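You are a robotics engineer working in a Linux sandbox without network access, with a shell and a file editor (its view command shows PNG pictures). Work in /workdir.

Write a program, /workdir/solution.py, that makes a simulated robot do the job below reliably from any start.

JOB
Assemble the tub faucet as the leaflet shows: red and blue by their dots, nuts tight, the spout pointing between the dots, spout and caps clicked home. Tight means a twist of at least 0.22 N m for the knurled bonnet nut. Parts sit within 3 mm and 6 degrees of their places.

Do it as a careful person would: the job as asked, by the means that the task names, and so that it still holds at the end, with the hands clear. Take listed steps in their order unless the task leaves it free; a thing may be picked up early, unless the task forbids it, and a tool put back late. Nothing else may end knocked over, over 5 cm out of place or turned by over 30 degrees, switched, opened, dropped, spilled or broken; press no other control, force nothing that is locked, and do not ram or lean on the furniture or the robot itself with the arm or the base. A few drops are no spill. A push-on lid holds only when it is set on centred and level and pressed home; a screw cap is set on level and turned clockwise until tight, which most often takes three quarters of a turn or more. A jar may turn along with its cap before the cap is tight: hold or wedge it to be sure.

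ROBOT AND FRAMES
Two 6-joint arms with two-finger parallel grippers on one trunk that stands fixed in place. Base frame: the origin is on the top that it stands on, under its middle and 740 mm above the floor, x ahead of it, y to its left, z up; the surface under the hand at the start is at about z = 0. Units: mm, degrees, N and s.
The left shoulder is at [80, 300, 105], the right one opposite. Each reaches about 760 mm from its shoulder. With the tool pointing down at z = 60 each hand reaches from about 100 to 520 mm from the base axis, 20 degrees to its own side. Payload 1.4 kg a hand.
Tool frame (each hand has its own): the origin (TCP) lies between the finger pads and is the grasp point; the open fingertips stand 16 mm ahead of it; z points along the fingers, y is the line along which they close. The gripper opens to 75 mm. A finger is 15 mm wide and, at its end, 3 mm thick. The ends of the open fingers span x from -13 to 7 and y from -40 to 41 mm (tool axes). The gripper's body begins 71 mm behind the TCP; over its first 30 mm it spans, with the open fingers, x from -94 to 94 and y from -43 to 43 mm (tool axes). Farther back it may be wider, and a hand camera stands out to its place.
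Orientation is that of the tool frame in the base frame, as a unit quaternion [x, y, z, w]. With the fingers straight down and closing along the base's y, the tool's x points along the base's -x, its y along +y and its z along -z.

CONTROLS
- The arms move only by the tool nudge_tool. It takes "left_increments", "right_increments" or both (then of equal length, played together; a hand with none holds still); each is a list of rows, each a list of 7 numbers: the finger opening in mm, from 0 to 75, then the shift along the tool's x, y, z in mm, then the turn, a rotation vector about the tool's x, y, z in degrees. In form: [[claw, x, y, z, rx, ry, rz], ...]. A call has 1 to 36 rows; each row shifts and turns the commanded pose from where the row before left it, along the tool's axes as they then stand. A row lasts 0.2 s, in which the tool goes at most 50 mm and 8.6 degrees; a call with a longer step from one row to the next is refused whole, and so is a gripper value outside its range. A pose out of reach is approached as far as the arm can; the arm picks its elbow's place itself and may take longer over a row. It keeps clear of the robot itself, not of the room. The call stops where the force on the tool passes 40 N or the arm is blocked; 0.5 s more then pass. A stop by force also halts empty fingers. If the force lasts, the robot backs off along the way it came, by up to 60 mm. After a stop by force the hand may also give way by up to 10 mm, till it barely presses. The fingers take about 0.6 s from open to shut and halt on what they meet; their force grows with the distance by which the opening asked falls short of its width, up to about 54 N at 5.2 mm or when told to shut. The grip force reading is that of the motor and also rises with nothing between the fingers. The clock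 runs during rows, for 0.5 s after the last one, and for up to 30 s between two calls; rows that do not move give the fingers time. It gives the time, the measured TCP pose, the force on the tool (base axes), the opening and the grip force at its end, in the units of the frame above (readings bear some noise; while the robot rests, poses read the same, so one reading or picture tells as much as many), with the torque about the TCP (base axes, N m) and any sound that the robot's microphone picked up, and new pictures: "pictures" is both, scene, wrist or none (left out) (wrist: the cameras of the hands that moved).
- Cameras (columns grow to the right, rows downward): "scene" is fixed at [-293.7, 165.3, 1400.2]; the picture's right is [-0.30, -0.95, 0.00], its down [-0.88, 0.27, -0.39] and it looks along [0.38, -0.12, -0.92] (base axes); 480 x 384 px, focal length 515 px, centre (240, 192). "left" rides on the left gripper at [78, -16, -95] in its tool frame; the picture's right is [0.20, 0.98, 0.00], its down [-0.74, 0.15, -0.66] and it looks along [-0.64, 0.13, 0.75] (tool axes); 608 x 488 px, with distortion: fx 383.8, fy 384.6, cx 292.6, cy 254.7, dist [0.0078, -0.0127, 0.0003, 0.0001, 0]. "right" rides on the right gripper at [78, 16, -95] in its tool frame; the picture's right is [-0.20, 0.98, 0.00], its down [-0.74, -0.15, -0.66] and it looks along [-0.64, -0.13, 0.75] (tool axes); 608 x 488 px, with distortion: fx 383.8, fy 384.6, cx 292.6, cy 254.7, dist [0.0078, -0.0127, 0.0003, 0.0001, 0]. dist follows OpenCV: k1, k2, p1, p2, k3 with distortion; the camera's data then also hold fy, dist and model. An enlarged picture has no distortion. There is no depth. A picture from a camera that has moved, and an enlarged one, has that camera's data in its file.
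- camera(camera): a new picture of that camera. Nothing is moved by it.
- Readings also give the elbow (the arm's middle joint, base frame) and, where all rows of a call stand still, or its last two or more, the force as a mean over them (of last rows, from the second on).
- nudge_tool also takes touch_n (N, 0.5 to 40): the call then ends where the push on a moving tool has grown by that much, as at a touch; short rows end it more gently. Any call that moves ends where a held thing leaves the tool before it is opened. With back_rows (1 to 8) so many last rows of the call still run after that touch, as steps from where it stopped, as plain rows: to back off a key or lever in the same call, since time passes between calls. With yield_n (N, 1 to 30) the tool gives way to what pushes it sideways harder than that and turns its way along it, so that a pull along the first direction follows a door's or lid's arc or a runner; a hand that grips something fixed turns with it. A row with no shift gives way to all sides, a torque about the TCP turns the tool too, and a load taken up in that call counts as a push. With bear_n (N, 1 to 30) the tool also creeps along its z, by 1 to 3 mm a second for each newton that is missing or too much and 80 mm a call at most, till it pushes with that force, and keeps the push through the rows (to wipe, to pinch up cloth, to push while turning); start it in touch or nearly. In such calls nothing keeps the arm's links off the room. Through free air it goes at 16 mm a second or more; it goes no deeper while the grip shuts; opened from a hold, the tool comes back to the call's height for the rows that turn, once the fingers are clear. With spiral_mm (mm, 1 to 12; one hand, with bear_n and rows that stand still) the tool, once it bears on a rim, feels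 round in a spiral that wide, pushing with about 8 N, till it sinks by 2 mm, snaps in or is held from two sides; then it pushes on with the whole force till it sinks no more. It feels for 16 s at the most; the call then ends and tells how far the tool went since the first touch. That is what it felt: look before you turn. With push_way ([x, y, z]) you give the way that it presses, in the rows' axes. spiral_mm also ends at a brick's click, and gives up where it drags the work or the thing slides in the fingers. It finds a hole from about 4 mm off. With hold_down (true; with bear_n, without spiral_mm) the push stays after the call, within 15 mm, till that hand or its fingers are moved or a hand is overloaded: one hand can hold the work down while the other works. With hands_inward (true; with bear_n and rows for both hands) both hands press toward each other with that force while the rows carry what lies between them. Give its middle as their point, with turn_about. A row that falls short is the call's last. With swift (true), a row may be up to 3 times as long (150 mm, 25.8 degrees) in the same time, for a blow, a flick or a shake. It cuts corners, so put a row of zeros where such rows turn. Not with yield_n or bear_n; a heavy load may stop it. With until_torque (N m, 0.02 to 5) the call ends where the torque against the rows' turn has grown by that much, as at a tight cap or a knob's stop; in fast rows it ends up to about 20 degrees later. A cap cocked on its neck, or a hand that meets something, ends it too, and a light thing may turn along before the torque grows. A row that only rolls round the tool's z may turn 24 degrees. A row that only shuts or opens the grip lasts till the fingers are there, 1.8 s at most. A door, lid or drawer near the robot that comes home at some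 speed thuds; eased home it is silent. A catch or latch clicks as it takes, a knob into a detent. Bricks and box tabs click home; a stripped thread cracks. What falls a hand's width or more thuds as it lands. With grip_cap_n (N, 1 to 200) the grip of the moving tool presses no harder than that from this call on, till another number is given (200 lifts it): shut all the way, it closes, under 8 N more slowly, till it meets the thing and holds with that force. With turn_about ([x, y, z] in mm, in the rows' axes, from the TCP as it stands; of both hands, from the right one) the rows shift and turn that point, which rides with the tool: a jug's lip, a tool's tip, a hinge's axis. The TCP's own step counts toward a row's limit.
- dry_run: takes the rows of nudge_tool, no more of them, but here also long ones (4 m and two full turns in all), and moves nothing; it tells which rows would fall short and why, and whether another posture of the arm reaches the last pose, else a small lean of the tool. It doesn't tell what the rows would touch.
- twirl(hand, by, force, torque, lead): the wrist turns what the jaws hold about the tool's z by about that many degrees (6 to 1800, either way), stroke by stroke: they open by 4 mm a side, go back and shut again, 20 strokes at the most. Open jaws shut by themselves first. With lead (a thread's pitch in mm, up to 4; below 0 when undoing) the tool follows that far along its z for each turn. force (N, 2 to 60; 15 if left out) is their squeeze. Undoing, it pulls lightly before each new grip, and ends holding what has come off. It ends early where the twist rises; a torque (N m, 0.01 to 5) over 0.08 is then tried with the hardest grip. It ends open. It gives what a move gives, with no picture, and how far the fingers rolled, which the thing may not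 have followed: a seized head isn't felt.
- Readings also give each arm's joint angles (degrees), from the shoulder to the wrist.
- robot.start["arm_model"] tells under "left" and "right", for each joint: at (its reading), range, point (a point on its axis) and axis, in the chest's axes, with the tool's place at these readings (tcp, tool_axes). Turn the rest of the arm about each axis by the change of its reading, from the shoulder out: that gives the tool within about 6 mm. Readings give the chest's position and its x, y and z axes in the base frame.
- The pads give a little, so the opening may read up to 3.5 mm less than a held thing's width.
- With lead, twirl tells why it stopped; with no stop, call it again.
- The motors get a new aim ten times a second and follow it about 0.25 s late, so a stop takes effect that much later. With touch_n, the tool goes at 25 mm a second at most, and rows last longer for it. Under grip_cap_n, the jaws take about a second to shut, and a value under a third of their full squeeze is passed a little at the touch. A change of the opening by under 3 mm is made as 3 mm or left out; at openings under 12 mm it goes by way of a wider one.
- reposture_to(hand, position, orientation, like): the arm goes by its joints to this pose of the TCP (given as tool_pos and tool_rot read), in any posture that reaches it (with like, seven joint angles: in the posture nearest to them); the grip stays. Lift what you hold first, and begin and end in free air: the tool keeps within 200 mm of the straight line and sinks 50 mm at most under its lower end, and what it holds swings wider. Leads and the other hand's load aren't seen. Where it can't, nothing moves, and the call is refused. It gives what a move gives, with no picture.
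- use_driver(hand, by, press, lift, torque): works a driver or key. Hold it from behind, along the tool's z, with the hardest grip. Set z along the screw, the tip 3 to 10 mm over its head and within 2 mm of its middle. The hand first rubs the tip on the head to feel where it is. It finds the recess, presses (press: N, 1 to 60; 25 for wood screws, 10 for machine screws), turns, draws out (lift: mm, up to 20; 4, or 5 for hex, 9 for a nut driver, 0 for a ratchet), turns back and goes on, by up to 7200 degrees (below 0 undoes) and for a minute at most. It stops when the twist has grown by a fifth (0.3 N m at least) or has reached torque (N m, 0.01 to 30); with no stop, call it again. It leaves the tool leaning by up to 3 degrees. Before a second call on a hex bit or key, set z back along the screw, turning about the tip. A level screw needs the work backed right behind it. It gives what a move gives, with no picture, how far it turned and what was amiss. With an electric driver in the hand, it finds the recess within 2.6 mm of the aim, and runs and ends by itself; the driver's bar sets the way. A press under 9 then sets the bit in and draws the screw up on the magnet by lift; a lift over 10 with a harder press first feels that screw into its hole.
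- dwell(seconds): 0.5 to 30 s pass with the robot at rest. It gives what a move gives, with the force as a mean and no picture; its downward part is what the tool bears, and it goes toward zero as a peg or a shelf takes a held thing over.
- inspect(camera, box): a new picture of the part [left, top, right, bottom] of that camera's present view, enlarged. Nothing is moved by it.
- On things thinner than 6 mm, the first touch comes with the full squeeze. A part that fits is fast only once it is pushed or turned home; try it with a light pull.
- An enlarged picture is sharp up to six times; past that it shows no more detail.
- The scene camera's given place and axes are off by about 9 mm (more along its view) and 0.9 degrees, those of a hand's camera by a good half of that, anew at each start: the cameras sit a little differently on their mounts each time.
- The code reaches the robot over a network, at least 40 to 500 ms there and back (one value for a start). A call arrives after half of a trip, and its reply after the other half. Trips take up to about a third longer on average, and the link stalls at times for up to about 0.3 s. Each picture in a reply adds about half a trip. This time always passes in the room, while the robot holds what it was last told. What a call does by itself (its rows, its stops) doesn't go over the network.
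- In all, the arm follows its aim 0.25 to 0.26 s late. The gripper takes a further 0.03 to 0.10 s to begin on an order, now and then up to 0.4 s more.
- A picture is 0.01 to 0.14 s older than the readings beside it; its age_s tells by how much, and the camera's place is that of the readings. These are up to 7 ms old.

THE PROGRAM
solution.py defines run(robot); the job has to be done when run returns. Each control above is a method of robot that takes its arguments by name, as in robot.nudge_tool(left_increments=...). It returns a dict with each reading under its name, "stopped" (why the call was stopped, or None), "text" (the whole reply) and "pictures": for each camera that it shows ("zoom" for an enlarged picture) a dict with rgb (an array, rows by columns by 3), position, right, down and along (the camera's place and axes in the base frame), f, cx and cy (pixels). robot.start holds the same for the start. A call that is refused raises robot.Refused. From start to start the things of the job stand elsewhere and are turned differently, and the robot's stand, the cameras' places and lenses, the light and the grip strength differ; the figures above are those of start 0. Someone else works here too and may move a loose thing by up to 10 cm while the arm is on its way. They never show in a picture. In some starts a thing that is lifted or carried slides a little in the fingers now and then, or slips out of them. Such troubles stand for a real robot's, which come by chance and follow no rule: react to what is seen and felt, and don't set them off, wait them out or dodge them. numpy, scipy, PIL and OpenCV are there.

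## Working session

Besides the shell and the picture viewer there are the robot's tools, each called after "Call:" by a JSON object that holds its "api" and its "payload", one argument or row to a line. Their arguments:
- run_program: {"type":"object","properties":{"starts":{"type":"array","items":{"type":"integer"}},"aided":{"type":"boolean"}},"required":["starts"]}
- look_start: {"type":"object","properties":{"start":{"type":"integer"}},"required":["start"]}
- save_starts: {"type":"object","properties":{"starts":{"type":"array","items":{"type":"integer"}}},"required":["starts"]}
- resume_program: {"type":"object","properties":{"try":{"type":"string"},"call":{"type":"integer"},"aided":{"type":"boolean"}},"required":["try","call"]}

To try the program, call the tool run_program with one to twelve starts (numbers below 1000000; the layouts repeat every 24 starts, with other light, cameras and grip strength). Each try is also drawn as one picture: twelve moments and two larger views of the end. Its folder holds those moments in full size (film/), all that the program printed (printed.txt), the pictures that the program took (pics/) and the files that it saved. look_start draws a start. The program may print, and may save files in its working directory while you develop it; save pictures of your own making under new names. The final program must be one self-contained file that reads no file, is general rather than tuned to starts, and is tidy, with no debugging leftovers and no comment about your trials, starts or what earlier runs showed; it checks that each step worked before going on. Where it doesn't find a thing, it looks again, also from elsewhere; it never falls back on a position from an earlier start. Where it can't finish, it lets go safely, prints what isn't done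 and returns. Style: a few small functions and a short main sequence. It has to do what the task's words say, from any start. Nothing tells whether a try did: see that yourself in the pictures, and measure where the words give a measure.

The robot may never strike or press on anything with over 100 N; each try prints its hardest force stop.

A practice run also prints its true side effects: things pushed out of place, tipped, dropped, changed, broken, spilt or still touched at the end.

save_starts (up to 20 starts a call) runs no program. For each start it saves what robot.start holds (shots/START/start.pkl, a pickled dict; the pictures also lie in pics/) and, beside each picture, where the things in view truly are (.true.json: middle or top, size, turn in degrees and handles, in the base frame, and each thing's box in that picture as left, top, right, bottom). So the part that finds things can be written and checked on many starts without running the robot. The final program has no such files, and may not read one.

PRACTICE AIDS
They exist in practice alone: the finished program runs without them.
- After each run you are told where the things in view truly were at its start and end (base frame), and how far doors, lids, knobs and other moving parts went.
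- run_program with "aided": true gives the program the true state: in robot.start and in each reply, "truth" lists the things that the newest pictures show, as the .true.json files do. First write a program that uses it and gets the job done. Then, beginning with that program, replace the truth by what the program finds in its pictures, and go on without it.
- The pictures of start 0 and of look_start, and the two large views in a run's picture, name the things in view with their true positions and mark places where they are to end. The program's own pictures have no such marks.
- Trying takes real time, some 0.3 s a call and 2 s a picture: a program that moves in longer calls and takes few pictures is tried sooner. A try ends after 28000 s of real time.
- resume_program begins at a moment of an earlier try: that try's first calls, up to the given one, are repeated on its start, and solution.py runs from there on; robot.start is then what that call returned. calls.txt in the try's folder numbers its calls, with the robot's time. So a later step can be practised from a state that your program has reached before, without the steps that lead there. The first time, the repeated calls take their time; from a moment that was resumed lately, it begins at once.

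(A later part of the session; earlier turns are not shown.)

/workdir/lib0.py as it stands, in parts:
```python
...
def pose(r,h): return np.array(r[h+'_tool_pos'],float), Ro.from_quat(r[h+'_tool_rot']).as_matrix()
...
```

Call:
{"api": "run_program", "payload": {
  "starts": [0,22,3],
  "aided": true
}}

```text
start 0: the program ran to its end; ended at 105 s after 41 calls; force stops 0; side effects: none; picture: runs/007_start0/film.png
truly, at the start (base frame, mm): faucet deck plate middle [257.0, 2.0, 43.0], turned 2.0 degrees; valve cartridge middle [159.0, 250.0, 41.0], turned -99.0 degrees; valve cover middle [493.0, -266.0, 21.0], turned -47.0 degrees; crystal knob middle [188.0, 118.0, 18.0], turned -105.0 degrees; valve cartridge middle [109.0, 396.0, 41.0], turned -115.0 degrees; valve cover middle [182.0, -271.0, 21.0], turned -51.0 degrees; crystal knob middle [148.0, -399.0, 18.0], turned 170.0 degrees; spout flange middle [319.0, -392.0, 6.0], turned 33.0 degrees; knurled bonnet nut middle [254.0, -97.0, 11.0], turned -15.0 degrees; index cap middle [302.0, -273.0, 7.0], turned -76.0 degrees; knurled bonnet nut middle [414.0, -236.0, 11.0], turned -105.0 degrees; index cap middle [342.0, -148.0, 7.0], turned -90.0 degrees; arched spout middle [410.0, 451.0, 80.0], turned -96.0 degrees; diverter button middle [241.0, 425.0, 9.0], turned -63.0 degrees; spout holder middle [410.0, 451.0, 44.0], turned -96.0 degrees; leaflet middle [619.0, 69.0, 133.0], turned -98.0 degrees
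truly, at the end (base frame, mm): faucet deck plate middle [257.0, 2.0, 43.0], turned 2.0 degrees; valve cartridge middle [159.0, 250.0, 41.0], turned -99.0 degrees; valve cover middle [493.0, -266.0, 21.0], turned -47.0 degrees; crystal knob middle [188.0, 118.0, 18.0], turned -105.0 degrees; valve cartridge middle [109.0, 396.0, 41.0], turned -115.0 degrees; valve cover middle [182.0, -271.0, 21.0], turned -51.0 degrees; spout flange middle [319.0, -392.0, 6.0], turned 33.0 degrees; knurled bonnet nut middle [254.0, -97.0, 11.0], turned -15.0 degrees; index cap middle [302.0, -273.0, 7.0], turned -76.0 degrees; knurled bonnet nut middle [414.0, -236.0, 11.0], turned -105.0 degrees; index cap middle [342.0, -148.0, 7.0], turned -90.0 degrees; arched spout middle [410.0, 451.0, 80.0], turned -96.0 degrees; diverter button middle [241.0, 425.0, 9.0], turned -63.0 degrees; spout holder middle [410.0, 451.0, 44.0], turned -96.0 degrees; leaflet middle [619.0, 69.0, 133.0], turned -98.0 degrees
  60.18 -25.83  90.04] [-0.33  0.85 -1.58  1.98 -0.81  0.97] 2.1 1.8
right [ 31.43 -21.01 120.97  51.76 -43.73 110.22] [ 0.42  1.11 -1.26  1.66  0.95 -0.87] 2.4 2.1
right [ 19.36  -3.69  81.11  78.16 -32.72 107.61] [ 0.11 -1.21  1.56 -1.44 -0.91  0.58] 2.5 2.0
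right [ 13.85  -9.97  74.01  80.34 -50.66 103.99] [ 1.    0.52  0.82 -1.8   1.39  1.56] 2.6 1.9
right [ 16.47  -2.16  74.3   83.47 -54.02  76.23] [-0.43 -0.32  0.24 -0.89  1.02  0.84] 2.3 1.8
right [ 68.1   -1.96  87.46  77.28   9.06 -28.14] [-0.42 -1.05 -0.76  1.1  -0.64  1.12] 6.3 5.4
right [ 61.1  -35.89 101.33  72.01  26.18 -79.  ] [ 0.72  0.64 -1.27  1.51 -0.76  1.16] 3.9 2.7
right [ 37.95  -3.2   79.45  82.25  -3.86 -96.57] [ 0.63 -0.63  1.54 -1.45  1.17  0.98] 2.7 2.1
right [ 27.46 -15.5   98.26  82.71 -13.75 -80.37] [ 0.93  0.79 -0.64 -1.    0.73 -0.49] 2.4 2.0
left [-47.39 -16.12 106.56  73.6   18.44  19.85] [ 0.24  1.08 -0.84 -1.13 -1.23 -1.15] 5.5 5.0
left [-32.82  -9.72  88.03  82.2    4.35  64.4 ] [-0.95 -0.9   1.39 -1.72  0.85 -1.53] 3.0 2.2
left [-31.88 -28.8   80.14  82.75   6.9   91.96] [ 0.79  0.66 -0.52 -0.72 -0.45 -0.03] 3.2 2.3
left [-21.83 -11.1   95.24  74.2   19.95  97.97] [-1.03 -0.72 -0.45  1.33 -1.46 -1.51] 2.9 2.1
left [-19.96 -33.23 110.72  61.87  14.7  105.89] [-0.93  0.58 -1.07  1.53  0.64 -1.45] 2.7 1.8
left [-13.45 -24.5  104.98  65.47  53.2  -69.19] [-0.02  0.08  0.42 -0.7  -1.13  1.69] 7.0 6.0
left [-21.01 -20.39  99.51  75.7   43.22 -73.33] [ 0.44 -0.48  0.76 -1.12  1.04  0.83] 2.6 1.7
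left [-10.5  -19.54 124.3   53.53  48.8  -86.88] [-0.43 -0.63 -0.49  1.19 -1.28  0.96] 3.4 1.9
left [-30.65 -17.81 120.34  40.74  37.25 -94.88] [ 0.67 -0.82  1.07  1.8   1.41  1.14] 2.9 1.6
left [ -23.61  -31.99   99.79   63.1    34.21 -108.43] [-1.12  0.21  0.39 -1.41  0.79  0.54] 2.7 2.1
left [   6.12  -32.34  110.87   74.06   43.51 -107.55] [-0.02  0.43 -1.32 -0.77 -0.89  0.36] 3.2 2.2
left [  13.81  -29.18  109.76   77.49   48.34 -107.79] [ 0.14 -0.38 -0.09 -0.77 -1.    0.76] 2.6 1.7
left [  36.59  -10.37  116.85   83.8    59.95 -100.6 ] [-0.2  -0.27 -1.22 -0.71 -1.29 -0.1 ] 3.0 2.3
left [ 27.4   -3.55 112.62  79.88  59.12 -76.05] [ 0.52 -0.64  1.4   1.14 -0.14 -0.81] 2.6 2.0
left [   6.2     3.48  105.75   64.74   52.59 -104.03] [ 0.79 -1.08  1.73  1.61  1.17  1.78] 2.8 1.9
left [ -10.     13.45   68.21   83.74   41.18 -110.12] [ 0.4  -0.86 -0.18 -0.23  1.25  1.25] 2.1 1.8
dwell 8.299890518188477
cam 0.7970893383026123
insp 0.7740447521209717
1798936010.26712 1798936141.9190528

start 22: the program ran to its end; ended at 103 s after 41 calls; force stops 0; side effects: none; picture: runs/007_start22/film.png
truly, at the start (base frame, mm): faucet deck plate middle [295.0, 95.0, 43.0], turned 177.0 degrees; valve cartridge middle [316.0, 263.0, 41.0], turned -94.0 degrees; valve cover middle [402.0, -163.0, 21.0], turned -140.0 degrees; crystal knob middle [217.0, -100.0, 18.0], turned -92.0 degrees; valve cartridge middle [172.0, 413.0, 11.0], turned -74.0 degrees; valve cover middle [76.0, -143.0, 21.0], turned 40.0 degrees; crystal knob middle [514.0, -147.0, 18.0], turned 24.0 degrees; spout flange middle [525.0, -356.0, 6.0], turned -27.0 degrees; knurled bonnet nut middle [370.0, -82.0, 11.0], turned 36.0 degrees; index cap middle [320.0, -282.0, 7.0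], turned -53.0 degrees; knurled bonnet nut middle [236.0, -211.0, 11.0], turned -118.0 degrees; index cap middle [444.0, -93.0, 7.0], turned -100.0 degrees; arched spout middle [307.0, 418.0, 80.0], turned -79.0 degrees; diverter button middle [192.0, 279.0, 9.0], turned 25.0 degrees; spout holder middle [307.0, 418.0, 44.0], turned -79.0 degrees; leaflet middle [620.0, 112.0, 133.0], turned -89.0 degrees
truly, at the end (base frame, mm): faucet deck plate middle [295.0, 95.0, 43.0], turned 177.0 degrees; valve cartridge middle [316.0, 263.0, 41.0], turned -94.0 degrees; valve cover middle [402.0, -163.0, 21.0], turned -140.0 degrees; crystal knob middle [217.0, -100.0, 18.0], turned -92.0 degrees; valve cartridge middle [172.0, 413.0, 11.0], turned -74.0 degrees; valve cover middle [76.0, -143.0, 21.0], turned 40.0 degrees; crystal knob middle [514.0, -147.0, 18.0], turned 24.0 degrees; spout flange middle [525.0, -356.0, 6.0], turned -27.0 degrees; knurled bonnet nut middle [370.0, -82.0, 11.0], turned 36.0 degrees; index cap middle [320.0, -282.0, 7.0], turned -53.0 degrees; knurled bonnet nut middle [236.0, -211.0, 11.0], turned -118.0 degrees; index cap middle [444.0, -93.0, 7.0], turned -100.0 degrees; arched spout middle [307.0, 418.0, 80.0], turned -79.0 degrees; diverter button middle [192.0, 279.0, 9.0], turned 25.0 degrees; spout holder middle [307.0, 418.0, 44.0], turned -79.0 degrees; leaflet middle [620.0, 112.0, 133.0], turned -89.0 degrees
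3.29 -38.82 103.97] [ 0.63  0.6  -0.65 -1.18  1.11 -0.68] 2.2 2.4
right [  8.28 -31.09 123.83  62.99 -54.85  85.18] [ 0.38  1.3  -1.24 -0.4   1.23  0.54] 2.3 1.9
right [ 67.67   8.23  81.34  74.92  13.29 -46.37] [-0.47 -1.06  1.11 -0.75 -1.34  0.75] 7.4 6.0
right [ 41.21 -19.8  102.13  55.23   1.44 -74.29] [ 0.51  0.7  -1.1   1.36  1.34  0.67] 2.8 1.9
right [ 61.1  -35.89 101.33  72.01  26.18 -79.  ] [-0.8   0.19 -1.33 -0.82 -1.24  0.73] 2.9 1.9
right [ 42.13 -21.5   70.98  76.19  -1.61 -86.86] [ 0.52 -0.56  0.79 -1.27  1.21  0.82] 2.1 1.7
right [  51.01   -5.28   54.68   82.64    9.99 -101.49] [-0.74 -0.35  0.78 -1.07 -1.44  0.58] 2.3 1.8
right [ 60.11   7.87  69.57  61.45  12.26 -96.3 ] [-0.22 -0.55 -0.12  0.6  -1.03 -0.62] 2.6 2.1
right [  48.04  -29.13  110.27   58.36    5.52 -110.58] [ 0.33  0.25 -0.26  0.54  0.88  0.49] 2.3 2.0
left [-12.01  -4.1  101.28  74.42  36.53 -58.15] [ 0.43 -0.92 -1.02 -0.97 -0.79  1.  ] 4.5 5.7
left [-19.62 -22.87  85.58  79.21  25.75 -85.38] [ 0.24 -0.05  0.84 -1.26  0.64  0.77] 2.5 1.9
left [-16.32 -18.51 100.57  78.98  31.89 -97.76] [-0.43 -0.47 -1.1  -0.85 -0.8   1.11] 2.3 1.9
left [  -3.69  -34.99  118.64   77.8    45.96 -100.79] [-0.56  0.54 -0.82  0.94 -0.87  1.02] 2.3 1.8
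left [-11.54 -27.   118.87  61.32  28.97 -88.26] [ 0.29 -0.62 -0.17  0.74  0.94 -1.19] 2.6 1.9
left [-22.57 -22.42 122.91  65.44  31.69 -91.29] [ 0.39 -0.34 -1.34 -0.69 -1.05  0.92] 2.3 1.8
left [-26.57  -7.64 107.14  58.43  23.41 -95.77] [ 0.4  -0.84  1.57  0.72  0.85  0.85] 2.4 1.7
left [   7.31  -17.66   93.11   80.8    36.14 -110.84] [-0.02  0.83  0.87 -0.63 -0.76  1.42] 2.5 2.3
left [  15.26  -23.26  120.29   79.06   46.85 -101.14] [-0.43  0.54 -1.01  1.58 -1.08 -0.94] 2.1 1.8
left [ 11.59 -33.45 124.16  72.55  37.78 -83.37] [ 0.61  0.3  -0.86  1.3   0.97 -0.86] 2.7 2.0
left [  35.16  -22.61  122.73   70.81   49.37 -101.53] [-0.55 -0.38  0.38  0.9  -0.85  0.85] 2.7 2.3
left [ 23.43  -2.4  107.41  79.4   55.59 -66.03] [ 0.49 -0.89  1.47 -1.28 -1.03 -1.24] 2.6 2.2
left [-35.53 -10.56 102.36  83.04   8.5   67.24] [ 0.63  1.16  1.26 -1.08  0.8  -0.89] 6.5 5.9
left [-15.06 -21.68 109.98  77.38  25.13  93.47] [-0.67  0.77 -0.95  1.16 -1.18 -0.99] 2.5 1.8
left [ -6.16 -33.82 117.81  72.53  22.81 105.61] [-0.91  0.52 -1.16  1.04  0.34 -1.35] 2.2 1.5
left [-38.58 -27.16 101.7   82.21  -3.73  98.91] [ 0.72 -0.37  1.01 -0.97  1.08  1.25] 2.7 2.0
dwell 11.289004802703857
cam 0.9198684692382812
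insp 0.7558917999267578
1798936010.2688498 1798936136.0200064

start 3: the program ran to its end; ended at 109 s after 41 calls; force stops 0; side effects: none; picture: runs/007_start3/film.png
truly, at the start (base frame, mm): faucet deck plate middle [330.0, 0.0, 43.0], turned -90.0 degrees; valve cover middle [484.0, -262.0, 21.0], turned 39.0 degrees; crystal knob middle [187.0, -170.0, 18.0], turned 117.0 degrees; valve cartridge middle [546.0, 341.0, 41.0], turned 9.0 degrees; valve cover middle [377.0, -239.0, 21.0], turned -168.0 degrees; crystal knob middle [226.0, 37.0, 18.0], turned 52.0 degrees; spout flange middle [459.0, 18.0, 6.0], turned -121.0 degrees; index cap middle [381.0, -426.0, 7.0], turned -72.0 degrees; knurled bonnet nut middle [249.0, -338.0, 11.0], turned -70.0 degrees; index cap middle [343.0, -334.0, 7.0], turned 123.0 degrees; arched spout middle [372.0, 330.0, 80.0], turned -90.0 degrees; diverter button middle [58.0, 95.0, 9.0], turned 144.0 degrees; spout holder middle [373.0, 330.0, 44.0], turned -90.0 degrees; leaflet middle [627.0, 71.0, 133.0], turned -85.0 degrees
truly, at the end (base frame, mm): faucet deck plate middle [330.0, 0.0, 43.0], turned -90.0 degrees; valve cartridge middle [187.0, 414.0, 41.0], turned 148.0 degrees; valve cover middle [484.0, -262.0, 21.0], turned 39.0 degrees; valve cartridge middle [546.0, 341.0, 41.0], turned 9.0 degrees; valve cover middle [377.0, -239.0, 21.0], turned -168.0 degrees; crystal knob middle [226.0, 37.0, 18.0], turned 52.0 degrees; knurled bonnet nut middle [157.0, -241.0, 11.0], turned 70.0 degrees; index cap middle [381.0, -426.0, 7.0], turned -72.0 degrees; knurled bonnet nut middle [249.0, -338.0, 11.0], turned -70.0 degrees; index cap middle [343.0, -334.0, 7.0], turned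 123.0 degrees; arched spout middle [372.0, 330.0, 80.0], turned -90.0 degrees; diverter button middle [58.0, 95.0, 9.0], turned 144.0 degrees; spout holder middle [373.0, 330.0, 44.0], turned -90.0 degrees; leaflet middle [627.0, 71.0, 133.0], turned -85.0 degrees
   58.36    5.52 -110.58] [-0.71  0.54  1.25 -1.69 -1.54  0.69] 2.3 1.9
right [ 61.1  -35.89 101.33  72.01  26.18 -79.  ] [-0.41  0.32  1.34 -1.79 -1.2  -1.29] 2.8 2.0
right [ 27.49  -1.02  77.59  81.35  -1.06 -80.63] [ 0.31 -0.62  1.01 -1.38  1.25  0.87] 2.6 2.2
right [   1.8   -37.95  100.05   75.68  -11.18 -111.35] [ 1.09  0.52 -1.07  1.63  1.81  1.51] 2.7 2.1
right [ -9.85 -18.81 121.93  80.83 -59.61  63.14] [ 0.35 -0.41 -1.05 -1.17  1.34 -0.97] 7.7 6.9
right [ -9.39 -12.79 112.72  47.1  -58.65  86.22] [-0.05 -0.72  1.17  1.73  0.39 -1.27] 2.1 1.9
right [  2.2   -4.03 116.68  44.52 -57.48  88.42] [-0.16 -0.3  -0.91  1.43 -1.04 -0.98] 2.5 1.6
right [ 39.67  -1.47  80.51  72.4  -17.4   63.69] [-0.27 -0.62  0.69 -1.13 -1.21  0.94] 4.1 2.8
right [ 29.05 -24.7   94.69  62.1  -17.05 111.95] [-0.06  0.84 -1.16  1.62 -1.28 -1.47] 3.3 2.7
left [-29.6  -12.22 101.8   76.83  36.42   2.7 ] [ 0.55  1.13 -0.78 -1.03 -1.   -0.48] 4.3 4.0
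left [-26.22 -10.43 103.65  62.95  38.33 -32.72] [-0.47 -0.66 -0.73  1.13 -1.24  1.05] 2.7 2.3
left [ -6.27  -7.81  91.36  75.16  53.02 -51.97] [-0.   -0.44  0.77 -0.2  -1.01  1.89] 2.6 2.2
left [-11.04 -24.92 124.53  47.25  47.82 -78.04] [ 0.76  0.69 -0.73  1.48  1.26  1.55] 2.1 1.7
left [ -24.65  -26.44  106.46   76.07   39.73 -103.52] [ 0.69  0.45  1.25 -1.17  1.16  1.29] 2.8 2.0
left [ -15.48  -30.09  114.13   81.81   48.79 -100.06] [-0.55  0.19 -0.61 -1.56 -1.19 -1.4 ] 2.0 1.6
left [ -10.01    3.58   89.93   74.38   42.48 -110.48] [-0.4  -0.74  1.36  0.61  1.1   0.88] 2.3 2.3
left [-12.82  -6.13  77.94  76.28  40.57 -99.86] [ 0.34  0.5   0.85 -0.95  0.89 -1.26] 2.5 2.0
left [  24.88  -23.34  121.27   66.81   59.57 -111.16] [-0.13  1.14 -1.13  2.06 -1.1   2.16] 3.7 2.6
left [-40.34   4.84  82.72  74.85  24.1  -37.52] [ 0.29 -0.81  0.96 -0.84  0.98 -1.16] 6.1 4.7
left [-25.88 -33.77 100.    68.04  -1.79  72.03] [-0.68  0.28 -1.01  1.43  0.9  -1.2 ] 6.1 4.4
left [-40.27 -21.3   95.77  78.84  -2.72  81.46] [ 0.38 -0.51  1.08 -0.92  0.94 -1.08] 2.7 2.0
left [-38.58 -27.16 101.7   82.21  -3.73  98.91] [-0.45  0.62 -1.22 -0.77  0.97 -1.11] 2.3 1.7
left [-18.86   5.09  78.86  83.58  14.87  81.14] [-0.52 -0.71  1.1  -0.88 -1.02  0.91] 3.5 2.4
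left [-62.86 -29.46  97.28  68.34 -36.8   80.81] [ 0.4   0.28 -1.02  1.48  1.09 -0.47] 3.7 3.0
left [-72.21 -24.2  110.7   54.53 -31.63 111.7 ] [ 0.16 -0.78 -0.49  1.16 -1.14 -1.05] 2.9 2.3
dwell 11.088628053665161
cam 0.8243260383605957
insp 0.7707018852233887
1798936011.5033352 1798936146.7991312
```

```bash
cd /workdir; ls runs; for d in runs/00[789]*; do tail -4 $d/printed.txt; done
```

```text
002_start1
004_start0
005_start0
006_start0
007_start0
007_start22
007_start3
dwell 8.299890518188477
cam 0.7970893383026123
insp 0.7740447521209717
1798936010.26712 1798936141.9190528
dwell 11.289004802703857
cam 0.9198684692382812
insp 0.7558917999267578
1798936010.2688498 1798936136.0200064
dwell 11.088628053665161
cam 0.8243260383605957
insp 0.7707018852233887
1798936011.5033352 1798936146.7991312
```

```bash
cd /workdir
cat > tmp/mont.py <<'E'
import cv2,numpy as np,sys,glob
def mont(ims,cols,out,sc=1.0):
    ims=[cv2.resize(i,None,fx=sc,fy=sc,interpolation=cv2.INTER_AREA if sc<1 else cv2.INTER_CUBIC) for i in ims]
    H=max(i.shape[0] for i in ims);W=max(i.shape[1] for i in ims)
    ims=[cv2.copyMakeBorder(i,0,H-i.shape[0],0,W-i.shape[1],0) for i in ims]
    while len(ims)%cols: ims.append(np.zeros_like(ims[0]))
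    cv2.imwrite(out,np.vstack([np.hstack(ims[i:i+cols]) for i in range(0,len(ims),cols)]))
if __name__=='__main__':
    ims=[]
    for f in sys.argv[3:]:
        im=cv2.imread(f);cv2.putText(im,f.split('/')[-1][:-4],(4,18),0,0.6,(0,255,255),2);ims.append(im)
    mont(ims,int(sys.argv[1]),'/workdir/tmp/a.png',float(sys.argv[2]))
E
python3 tmp/mont.py 3 0.9 $(ls runs/007_start0/pics/0*_right.png | sed -n '2p;8p;14p') $(ls runs/007_start3/pics/0*_left.png | sed -n '2p;9p;15p')
```

```text
(no output)
```

View /workdir/tmp/a.png

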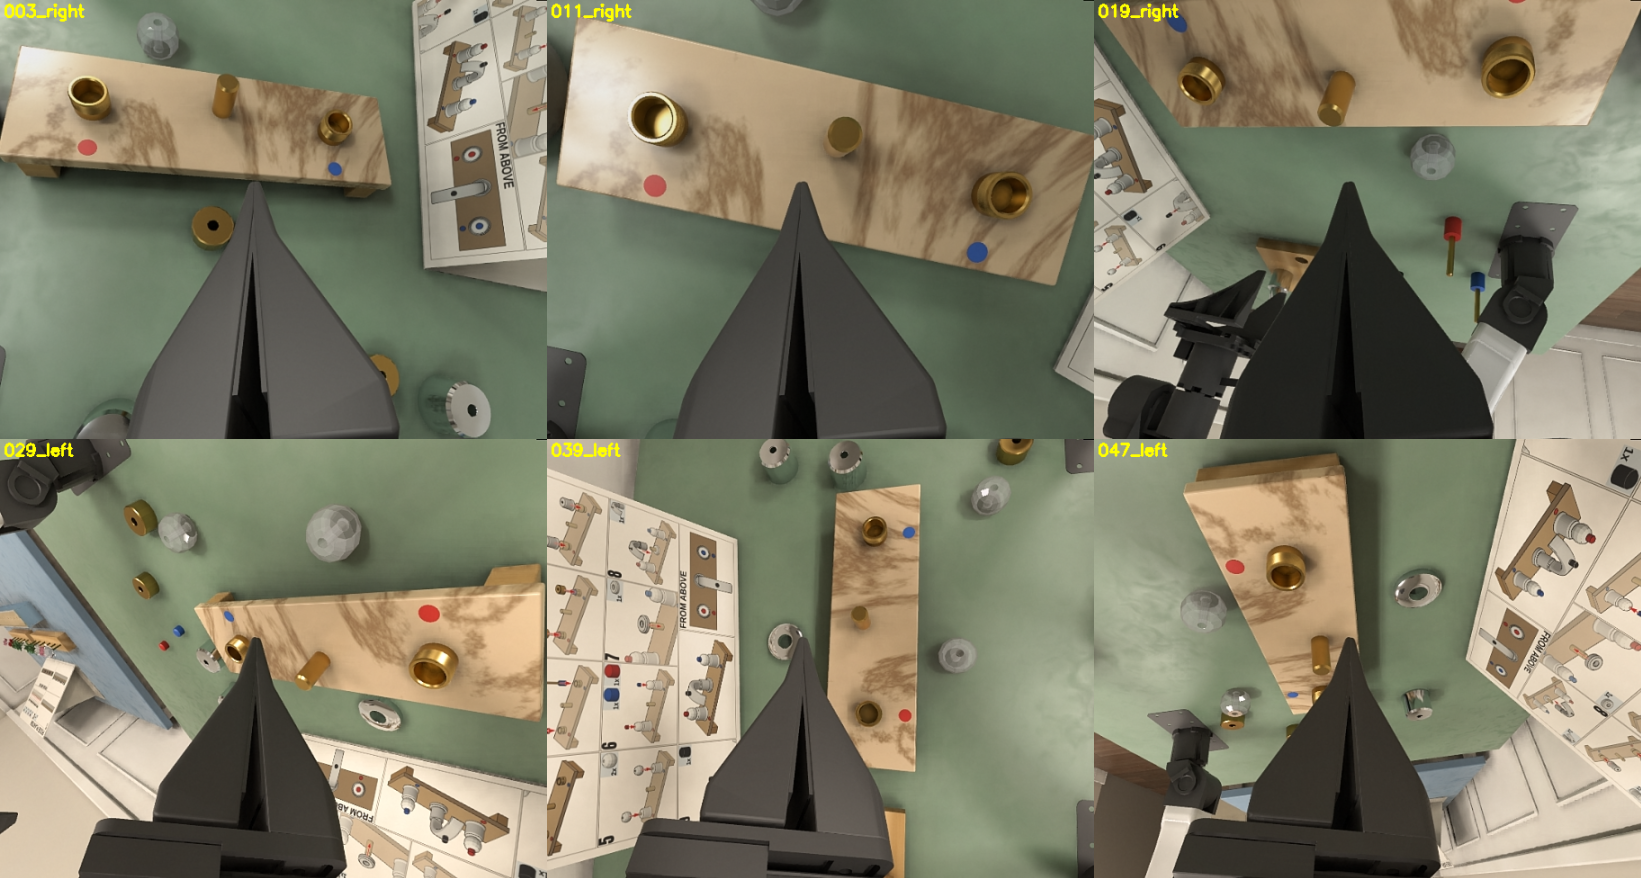

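```bash
cd /workdir; cat > tmp/t.py <<'E'
import sys; sys.path.insert(0,'/workdir')
from lib0 import *
for s in range(24):
    d=pickle.load(open(f'shots/{s}/start.pkl','rb'));o=[]
    for h in('left','right'):
        p,R=pose(d,h);c=d['pictures'][h]
        o+=[R.T@(c['position']-p),R.T@c['along']]
    print(s,*o)
E
python3 tmp/t.py; python3 - <<'E'
import sys; sys.path.insert(0,'/workdir/tmp')
from mont import *
ims=[]
for s in range(12):
    for h in('left','right'):
        im=cv2.imread(f'/workdir/shots/{s}/pics/000_{h}.png');cv2.putText(im,f'{s}{h}',(4,40),0,1.4,(0,255,255),3);ims.append(im)
mont(ims,6,'/workdir/tmp/a.png',0.45)
E
```

```text
0 [ 78.72 -16.21 -94.73] [-0.64  0.13  0.76] [ 78.19  15.65 -94.66] [-0.64 -0.13  0.75]
1 [ 78.85 -16.3  -94.5 ] [-0.64  0.13  0.75] [ 78.53  15.28 -94.71] [-0.64 -0.13  0.75]
2 [ 78.98 -16.74 -94.53] [-0.64  0.13  0.75] [ 78.35  15.44 -94.61] [-0.64 -0.13  0.76]
3 [ 78.62 -16.38 -94.63] [-0.64  0.13  0.75] [ 78.23  15.31 -94.77] [-0.64 -0.13  0.75]
4 [ 78.79 -16.21 -94.66] [-0.64  0.13  0.75] [ 78.25  15.45 -94.78] [-0.64 -0.13  0.75]
5 [ 78.84 -16.35 -94.51] [-0.64  0.13  0.75] [ 78.24  16.04 -94.55] [-0.64 -0.13  0.75]
6 [ 76.9  -15.8  -92.99] [-0.64  0.13  0.76] [ 78.28  15.63 -94.61] [-0.64 -0.13  0.75]
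7 [ 78.58 -15.99 -94.58] [-0.64  0.13  0.76] [ 78.19  15.35 -94.9 ] [-0.64 -0.13  0.76]
8 [ 78.88 -15.93 -94.37] [-0.64  0.13  0.75] [ 78.53  15.53 -94.47] [-0.64 -0.13  0.75]
9 [ 78.88 -16.19 -94.64] [-0.64  0.13  0.75] [ 78.03  15.27 -94.94] [-0.64 -0.13  0.75]
10 [ 78.88 -16.54 -94.41] [-0.64  0.13  0.75] [ 78.35  15.24 -94.89] [-0.64 -0.13  0.75]
11 [ 78.9  -16.45 -94.51] [-0.64  0.13  0.75] [ 78.13  15.69 -94.91] [-0.64 -0.13  0.75]
12 [ 78.69 -16.28 -94.76] [-0.64  0.13  0.75] [ 78.6   15.78 -94.61] [-0.64 -0.13  0.75]
13 [ 79.   -16.83 -94.88] [-0.64  0.13  0.75] [ 78.29  15.42 -94.84] [-0.64 -0.13  0.76]
14 [ 79.37 -16.5  -93.77] [-0.64  0.13  0.75] [ 78.29  15.38 -95.31] [-0.64 -0.13  0.75]
15 [ 78.87 -16.11 -94.35] [-0.64  0.13  0.75] [ 78.37  15.33 -94.7 ] [-0.64 -0.13  0.75]
16 [ 79.03 -15.96 -94.82] [-0.64  0.13  0.75] [ 78.18  15.68 -94.95] [-0.64 -0.13  0.75]
17 [ 78.67 -15.74 -94.41] [-0.64  0.13  0.75] [ 78.34  15.36 -94.99] [-0.64 -0.13  0.75]
18 [ 78.72 -16.3  -94.65] [-0.64  0.13  0.75] [ 78.25  15.65 -95.11] [-0.64 -0.13  0.75]
19 [ 78.94 -16.37 -94.67] [-0.64  0.13  0.76] [ 78.3   15.32 -94.53] [-0.64 -0.13  0.76]
20 [ 78.52 -16.26 -94.56] [-0.64  0.13  0.75] [ 78.31  15.63 -94.76] [-0.64 -0.13  0.75]
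21 [ 78.54 -16.08 -94.41] [-0.64  0.13  0.75] [ 78.13  15.72 -94.76] [-0.64 -0.13  0.75]
22 [ 78.51 -16.39 -94.53] [-0.64  0.13  0.75] [ 78.42  15.04 -94.83] [-0.64 -0.13  0.75]
23 [ 78.83 -16.15 -94.15] [-0.64  0.13  0.75] [ 78.35  15.85 -94.63] [-0.64 -0.13  0.75]
```

View /workdir/tmp/a.png

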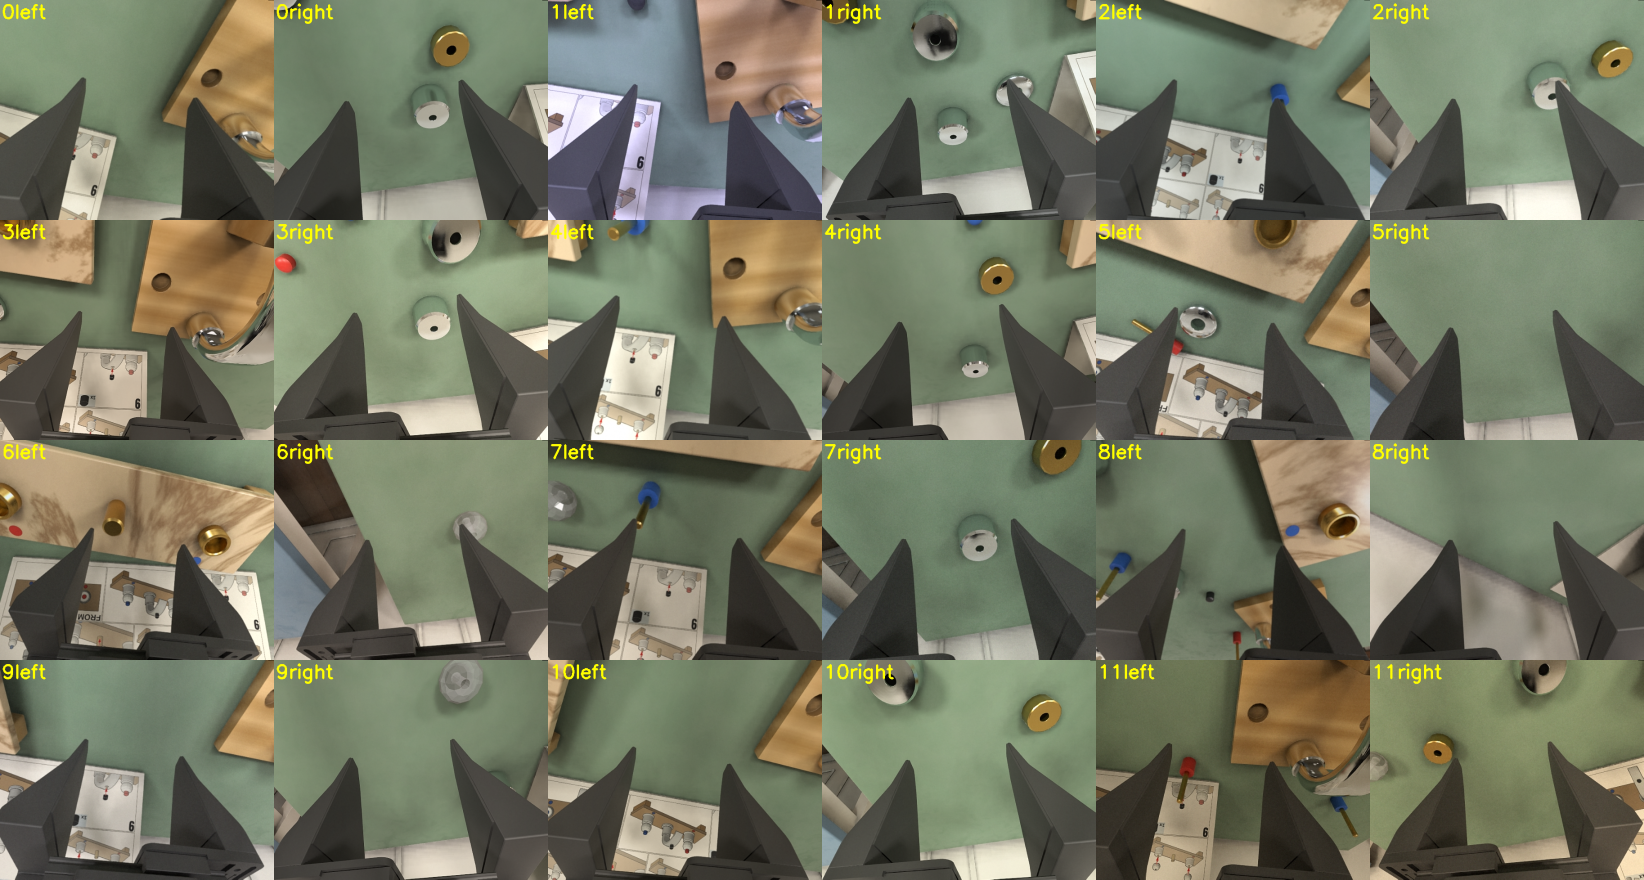

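```bash
cd /workdir; cat > tmp/sfm.py <<'E'
import sys; sys.path.insert(0,'/workdir')
from lib0 import *
import cv2
from scipy.sparse import lil_matrix, coo_matrix
from scipy.sparse.csgraph import connected_components
def load(run):
    truth,V=pickle.load(open(f'/workdir/runs/{run}/views.pkl','rb'))
    out=[]
    sift=cv2.SIFT_create(contrastThreshold=0.012,enable_precise_upscale=True)
    for h,a,r in V:
        p=r['pictures'][h];K=np.array([[p['f'],0,p['cx']],[0,p['fy'],p['cy']],[0,0,1]])
        g=cv2.cvtColor(p['rgb'],cv2.COLOR_RGB2GRAY)
        m=np.full(g.shape,255,np.uint8);cv2.fillPoly(m,[np.array([[280,180],[330,260],[470,400],[490,488],[60,488],[100,400],[240,260]])],0)
        kp,de=sift.detectAndCompute(g,m)
        de=np.sqrt(de/de.sum(1,keepdims=True))
        uv=np.array([k.pt for k in kp])+0.5
        n=cv2.undistortPoints(uv[:,None],K,np.array(p['dist']))[:,0]
        C=(np.array(p['position']),np.array([p['right'],p['down'],p['along']]).T)
        u,_,v=np.linalg.svd(C[1]);C=(C[0],u@v)
        out.append(dict(h=h,cmd=a,r=r,n=n,de=de,C=C,uv=uv))
    return truth,out
def tracks(V):
    off=np.cumsum([0]+[len(v['n']) for v in V]);E=[]
    for i in range(len(V)):
        for j in range(i):
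            S=V[i]['de']@V[j]['de'].T
            o=np.argsort(-S,1)[:,:2];d=np.sqrt(np.maximum(2-2*np.take_along_axis(S,o,1),0))
            a=np.where(d[:,0]<0.75*d[:,1])[0];b=o[a,0]
            k=S.argmax(0)[b]==a;a,b=a[k],b[k]
            if len(a)<20: continue
            Em,inl=cv2.findEssentialMat(V[i]['n'][a],V[j]['n'][b],np.eye(3),cv2.RANSAC,0.999,0.8/384)
            inl=inl[:,0]>0
            if inl.sum()<18: continue
            E+=list(zip(a[inl]+off[i],b[inl]+off[j]))
    E=np.array(E);n,lab=connected_components(coo_matrix((np.ones(len(E)),(E[:,0],E[:,1])),shape=(off[-1],)*2),directed=False)
    vi=np.searchsorted(off,np.arange(off[-1]),'right')-1;N=np.vstack([v['n'] for v in V])
    T=[]
    cnt=np.bincount(lab)
    for l in np.where(cnt>=3)[0]:
        k=np.where(lab==l)[0]
        if len(set(vi[k]))==len(k): T.append((vi[k],N[k]))
    return T
def tri(Cs,vi,n):
    A=np.zeros((3,3));b=np.zeros(3)
    for i,x in zip(vi,n):
        d=Cs[i][1]@np.r_[x,1];d/=np.linalg.norm(d);M=np.eye(3)-np.outer(d,d);A+=M;b+=M@Cs[i][0]
    return np.linalg.solve(A+1e-9*np.eye(3),b)
def ba(V,T):
    Cs=[v['C'] for v in V]
    X=np.array([tri(Cs,*t) for t in T]);keep=(X[:,2]>-60)&(X[:,2]<330)&(X[:,0]<780)&(X[:,0]>0)&(abs(X[:,1])<700)
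    T=[t for t,k in zip(T,keep) if k];X=X[keep]
    ci=np.concatenate([t[0] for t in T]);pi=np.concatenate([[k]*len(t[0]) for k,t in enumerate(T)]);N=np.vstack([t[1] for t in T])
    P=np.array([c[0] for c in Cs]);R=np.array([c[1] for c in Cs]);P0=P.copy();R0=R.copy();nc=len(V)
    for it in range(40):
        x=np.einsum('nji,nj->ni',R[ci],X[pi]-P[ci]);z=np.maximum(x[:,2],30)
        r=(x[:,:2]/z[:,None]-N)*384;e=np.linalg.norm(r,axis=1);sc=max(0.4,30*0.75**it)
        w=1/(1+(e/sc)**2)/max(sc,0.4)**2
        Jx=np.zeros((len(x),2,3));Jx[:,0,0]=Jx[:,1,1]=1/z;Jx[:,:,2]=-x[:,:2]/z[:,None]**2;Jx*=384
        JX=Jx@R[ci].transpose(0,2,1)
        d=X[pi]-P[ci];Jc=np.concatenate([-JX,np.cross(JX,d[:,None,:])],2)
        U=np.zeros((nc,6,6));np.add.at(U,ci,w[:,None,None]*Jc.transpose(0,2,1)@Jc)
        Vv=np.zeros((len(X),3,3));np.add.at(Vv,pi,w[:,None,None]*JX.transpose(0,2,1)@JX);Vv+=np.eye(3)*1e-4
        W=np.zeros((len(X),nc,6,3));W[pi,ci]=w[:,None,None]*Jc.transpose(0,2,1)@JX;W=W.reshape(len(X),nc*6,3)
        gc=np.zeros((nc,6));np.add.at(gc,ci,w[:,None]*np.einsum('nij,ni->nj',Jc,r));gx=np.zeros((len(X),3));np.add.at(gx,pi,w[:,None]*np.einsum('nij,ni->nj',JX,r))
        pr=np.r_[[1/30**2]*3,[1/0.2**2]*3];U+=np.diag(pr);gc+=pr*np.c_[P-P0,Ro.from_matrix(R@R0.transpose(0,2,1)).as_rotvec()]
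        Vi=np.linalg.inv(Vv);Y=W@Vi
        S=-np.einsum('nij,nkj->ik',Y,W,optimize=True)
        for i in range(nc): S[6*i:6*i+6,6*i:6*i+6]+=U[i]
        dc=-np.linalg.solve(S,gc.ravel()-np.einsum('nij,nj->i',Y,gx));dx=-np.einsum('nij,nj->ni',Vi,gx+np.einsum('nij,i->nj',W,dc))
        dc=dc.reshape(nc,6);P=P+dc[:,:3];R=Ro.from_rotvec(dc[:,3:]).as_matrix()@R;X=X+dx
    good=e<1
    print('pts',len(X),'obs',len(e),'good',good.mean(),'med',np.median(e),'per view',np.bincount(ci[good],minlength=nc))
    return P,R,X,(ci[good],pi[good],N[good])
if __name__=='__main__':
  for run in sys.argv[1:]:
    truth,V=load(run);T=tracks(V);P,R,X,obs=ba(V,T)
    for v in V: v.pop('de')
    pickle.dump((truth,V,P,R,X,obs),open(f'/workdir/tmp/{run}.pkl','wb'))
    for i,v in enumerate(V[::3]):
        i*=3;print(v['h'],v['cmd'],P[i]-v['C'][0],Ro.from_matrix(R[i]@v['C'][1].T).as_rotvec(degrees=True))
E
time python3 tmp/sfm.py 007_start0 007_start3 007_start22
```

```text
pts 1851 obs 12089 good 0.9130614608321614 med 0.22188806897159682 per view [401 422 316 296 203 335 312 395 346 391 386 351 274 366 294 148 313 449 363 328 385 410 417 353 338 441 446 393 252 326 231 357]
right [ -9.85 -18.81 121.93  80.83 -59.61  63.14] [-6.49 -4.78 -2.46] [ 0.77 -4.34  0.71]
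right [ 14.15  -4.49 113.9   67.62 -48.31 111.07] [-11.27  -5.18   1.48] [ 1.69 -3.3   0.73]
right [ 33.45  -5.17 109.39  62.27 -28.97 103.29] [-6.93 -6.03 -1.68] [ 1.95 -2.24  1.44]
right [ 19.36  -3.69  81.11  78.16 -32.72 107.61] [-6.3  -4.21  3.65] [ 1.46 -2.96  1.66]
right [ 68.1   -1.96  87.46  77.28   9.06 -28.14] [-2.42 10.57 -1.52] [1.45 0.48 1.95]
right [ 27.46 -15.5   98.26  82.71 -13.75 -80.37] [0.2  8.64 1.22] [ 1.59 -1.47  2.3 ]
left [-31.88 -28.8   80.14  82.75   6.9   91.96] [-8.13 -7.9  -0.5 ] [1.17 1.41 1.04]
left [-13.45 -24.5  104.98  65.47  53.2  -69.19] [14.76 -3.99  5.38] [0.26 1.9  0.25]
left [-30.65 -17.81 120.34  40.74  37.25 -94.88] [16.22 -1.92 -3.43] [0.87 1.98 0.63]
left [  13.81  -29.18  109.76   77.49   48.34 -107.79] [ 8.12  8.56 -3.27] [-1.4   1.31  0.72]
left [   6.2     3.48  105.75   64.74   52.59 -104.03] [ 9.33  9.31 -5.77] [-1.34  1.6   1.15]
pts 1688 obs 11526 good 0.9070796460176991 med 0.22075152038094317 per view [232 360 326 363 296 207 297 290 386 445 274 276 468 437 444 471 228 310 437 415 216 330 180 364 221 318 416 288 251 242 375 292]
right [ 13.29  -4.45  98.35  76.12 -34.83 -16.33] [12.52 -8.1  -3.56] [ 0.21 -3.58  3.55]
right [ 85.01 -17.85 124.82  48.76  57.67 -92.4 ] [-7.31  6.78 -4.96] [-2.01  0.84  3.1 ]
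right [ 38.23 -18.85 112.89  52.28  -3.29 -99.77] [-1.68  9.99  5.36] [-0.35 -2.06  4.55]
right [ 27.49  -1.02  77.59  81.35  -1.06 -80.63] [7.91 9.17 2.95] [-0.22 -1.63  4.59]
right [ -9.39 -12.79 112.72  47.1  -58.65  86.22] [-7.66 -9.38 -9.4 ] [-2.07 -4.23  2.92]
right [ 29.05 -24.7   94.69  62.1  -17.05 111.95] [-8.76 -9.11 -3.26] [-1.21 -2.89  4.14]
left [ -6.27  -7.81  91.36  75.16  53.02 -51.97] [-7.09 -1.67  0.1 ] [-0.18  0.98 -0.93]
left [ -15.48  -30.09  114.13   81.81   48.79 -100.06] [ 0.08 -8.2   6.33] [-0.32  1.24 -1.09]
left [  24.88  -23.34  121.27   66.81   59.57 -111.16] [ 0.87 -7.35  5.18] [-0.99  0.56 -0.72]
left [-40.27 -21.3   95.77  78.84  -2.72  81.46] [12.21  4.06 -2.05] [ 1.34  2.41 -1.61]
left [-62.86 -29.46  97.28  68.34 -36.8   80.81] [11.58 -0.55  4.42] [ 3.7   1.86 -1.38]
pts 1951 obs 13306 good 0.9222906959266496 med 0.21612502331801187 per view [208 523 528 564 500 383 449 573 434 304 405 394 412 431 355 162 394 556 492 299 503 334 368 458 282 414 274 419 182 196 242 234]
right [ 47.14   1.54  92.58  65.62 -24.92  12.79] [-4.16  0.87  7.05] [-3.73 -0.65 -1.35]
right [ 16.47  -2.16  74.3   83.47 -54.02  76.23] [ 2.81 12.6   7.92] [-2.44  1.69 -0.47]
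right [ 41.9   11.58  87.69  55.11 -31.68  93.27] [8.25 9.7  2.2 ] [-4.21  0.28 -1.27]
right [ 67.67   8.23  81.34  74.92  13.29 -46.37] [ -2.49 -11.78   5.05] [-3.06 -2.08 -1.11]
right [ 42.13 -21.5   70.98  76.19  -1.61 -86.86] [ -6.23  -4.11 -10.78] [-1.66  0.65 -0.42]
right [  48.04  -29.13  110.27   58.36    5.52 -110.58] [ 2.43 -7.17 -3.6 ] [-2.41  0.13 -0.76]
left [-16.32 -18.51 100.57  78.98  31.89 -97.76] [-5.02 -3.74 -5.95] [ 3.23 -1.25 -0.43]
left [-22.57 -22.42 122.91  65.44  31.69 -91.29] [ 0.78 -1.2  -6.15] [ 3.27 -1.58 -0.25]
left [  15.26  -23.26  120.29   79.06   46.85 -101.14] [-2.59 -7.94  0.08] [ 1.23 -0.44 -0.58]
left [ 23.43  -2.4  107.41  79.4   55.59 -66.03] [-2.04 -7.02  6.94] [ 0.85 -0.86 -0.04]
left [ -6.16 -33.82 117.81  72.53  22.81 105.61] [-4.26 -1.8   1.58] [ 2.18 -0.16 -0.68]
real	1m7.657s
user	2m0.707s
sys	0m3.341s
```

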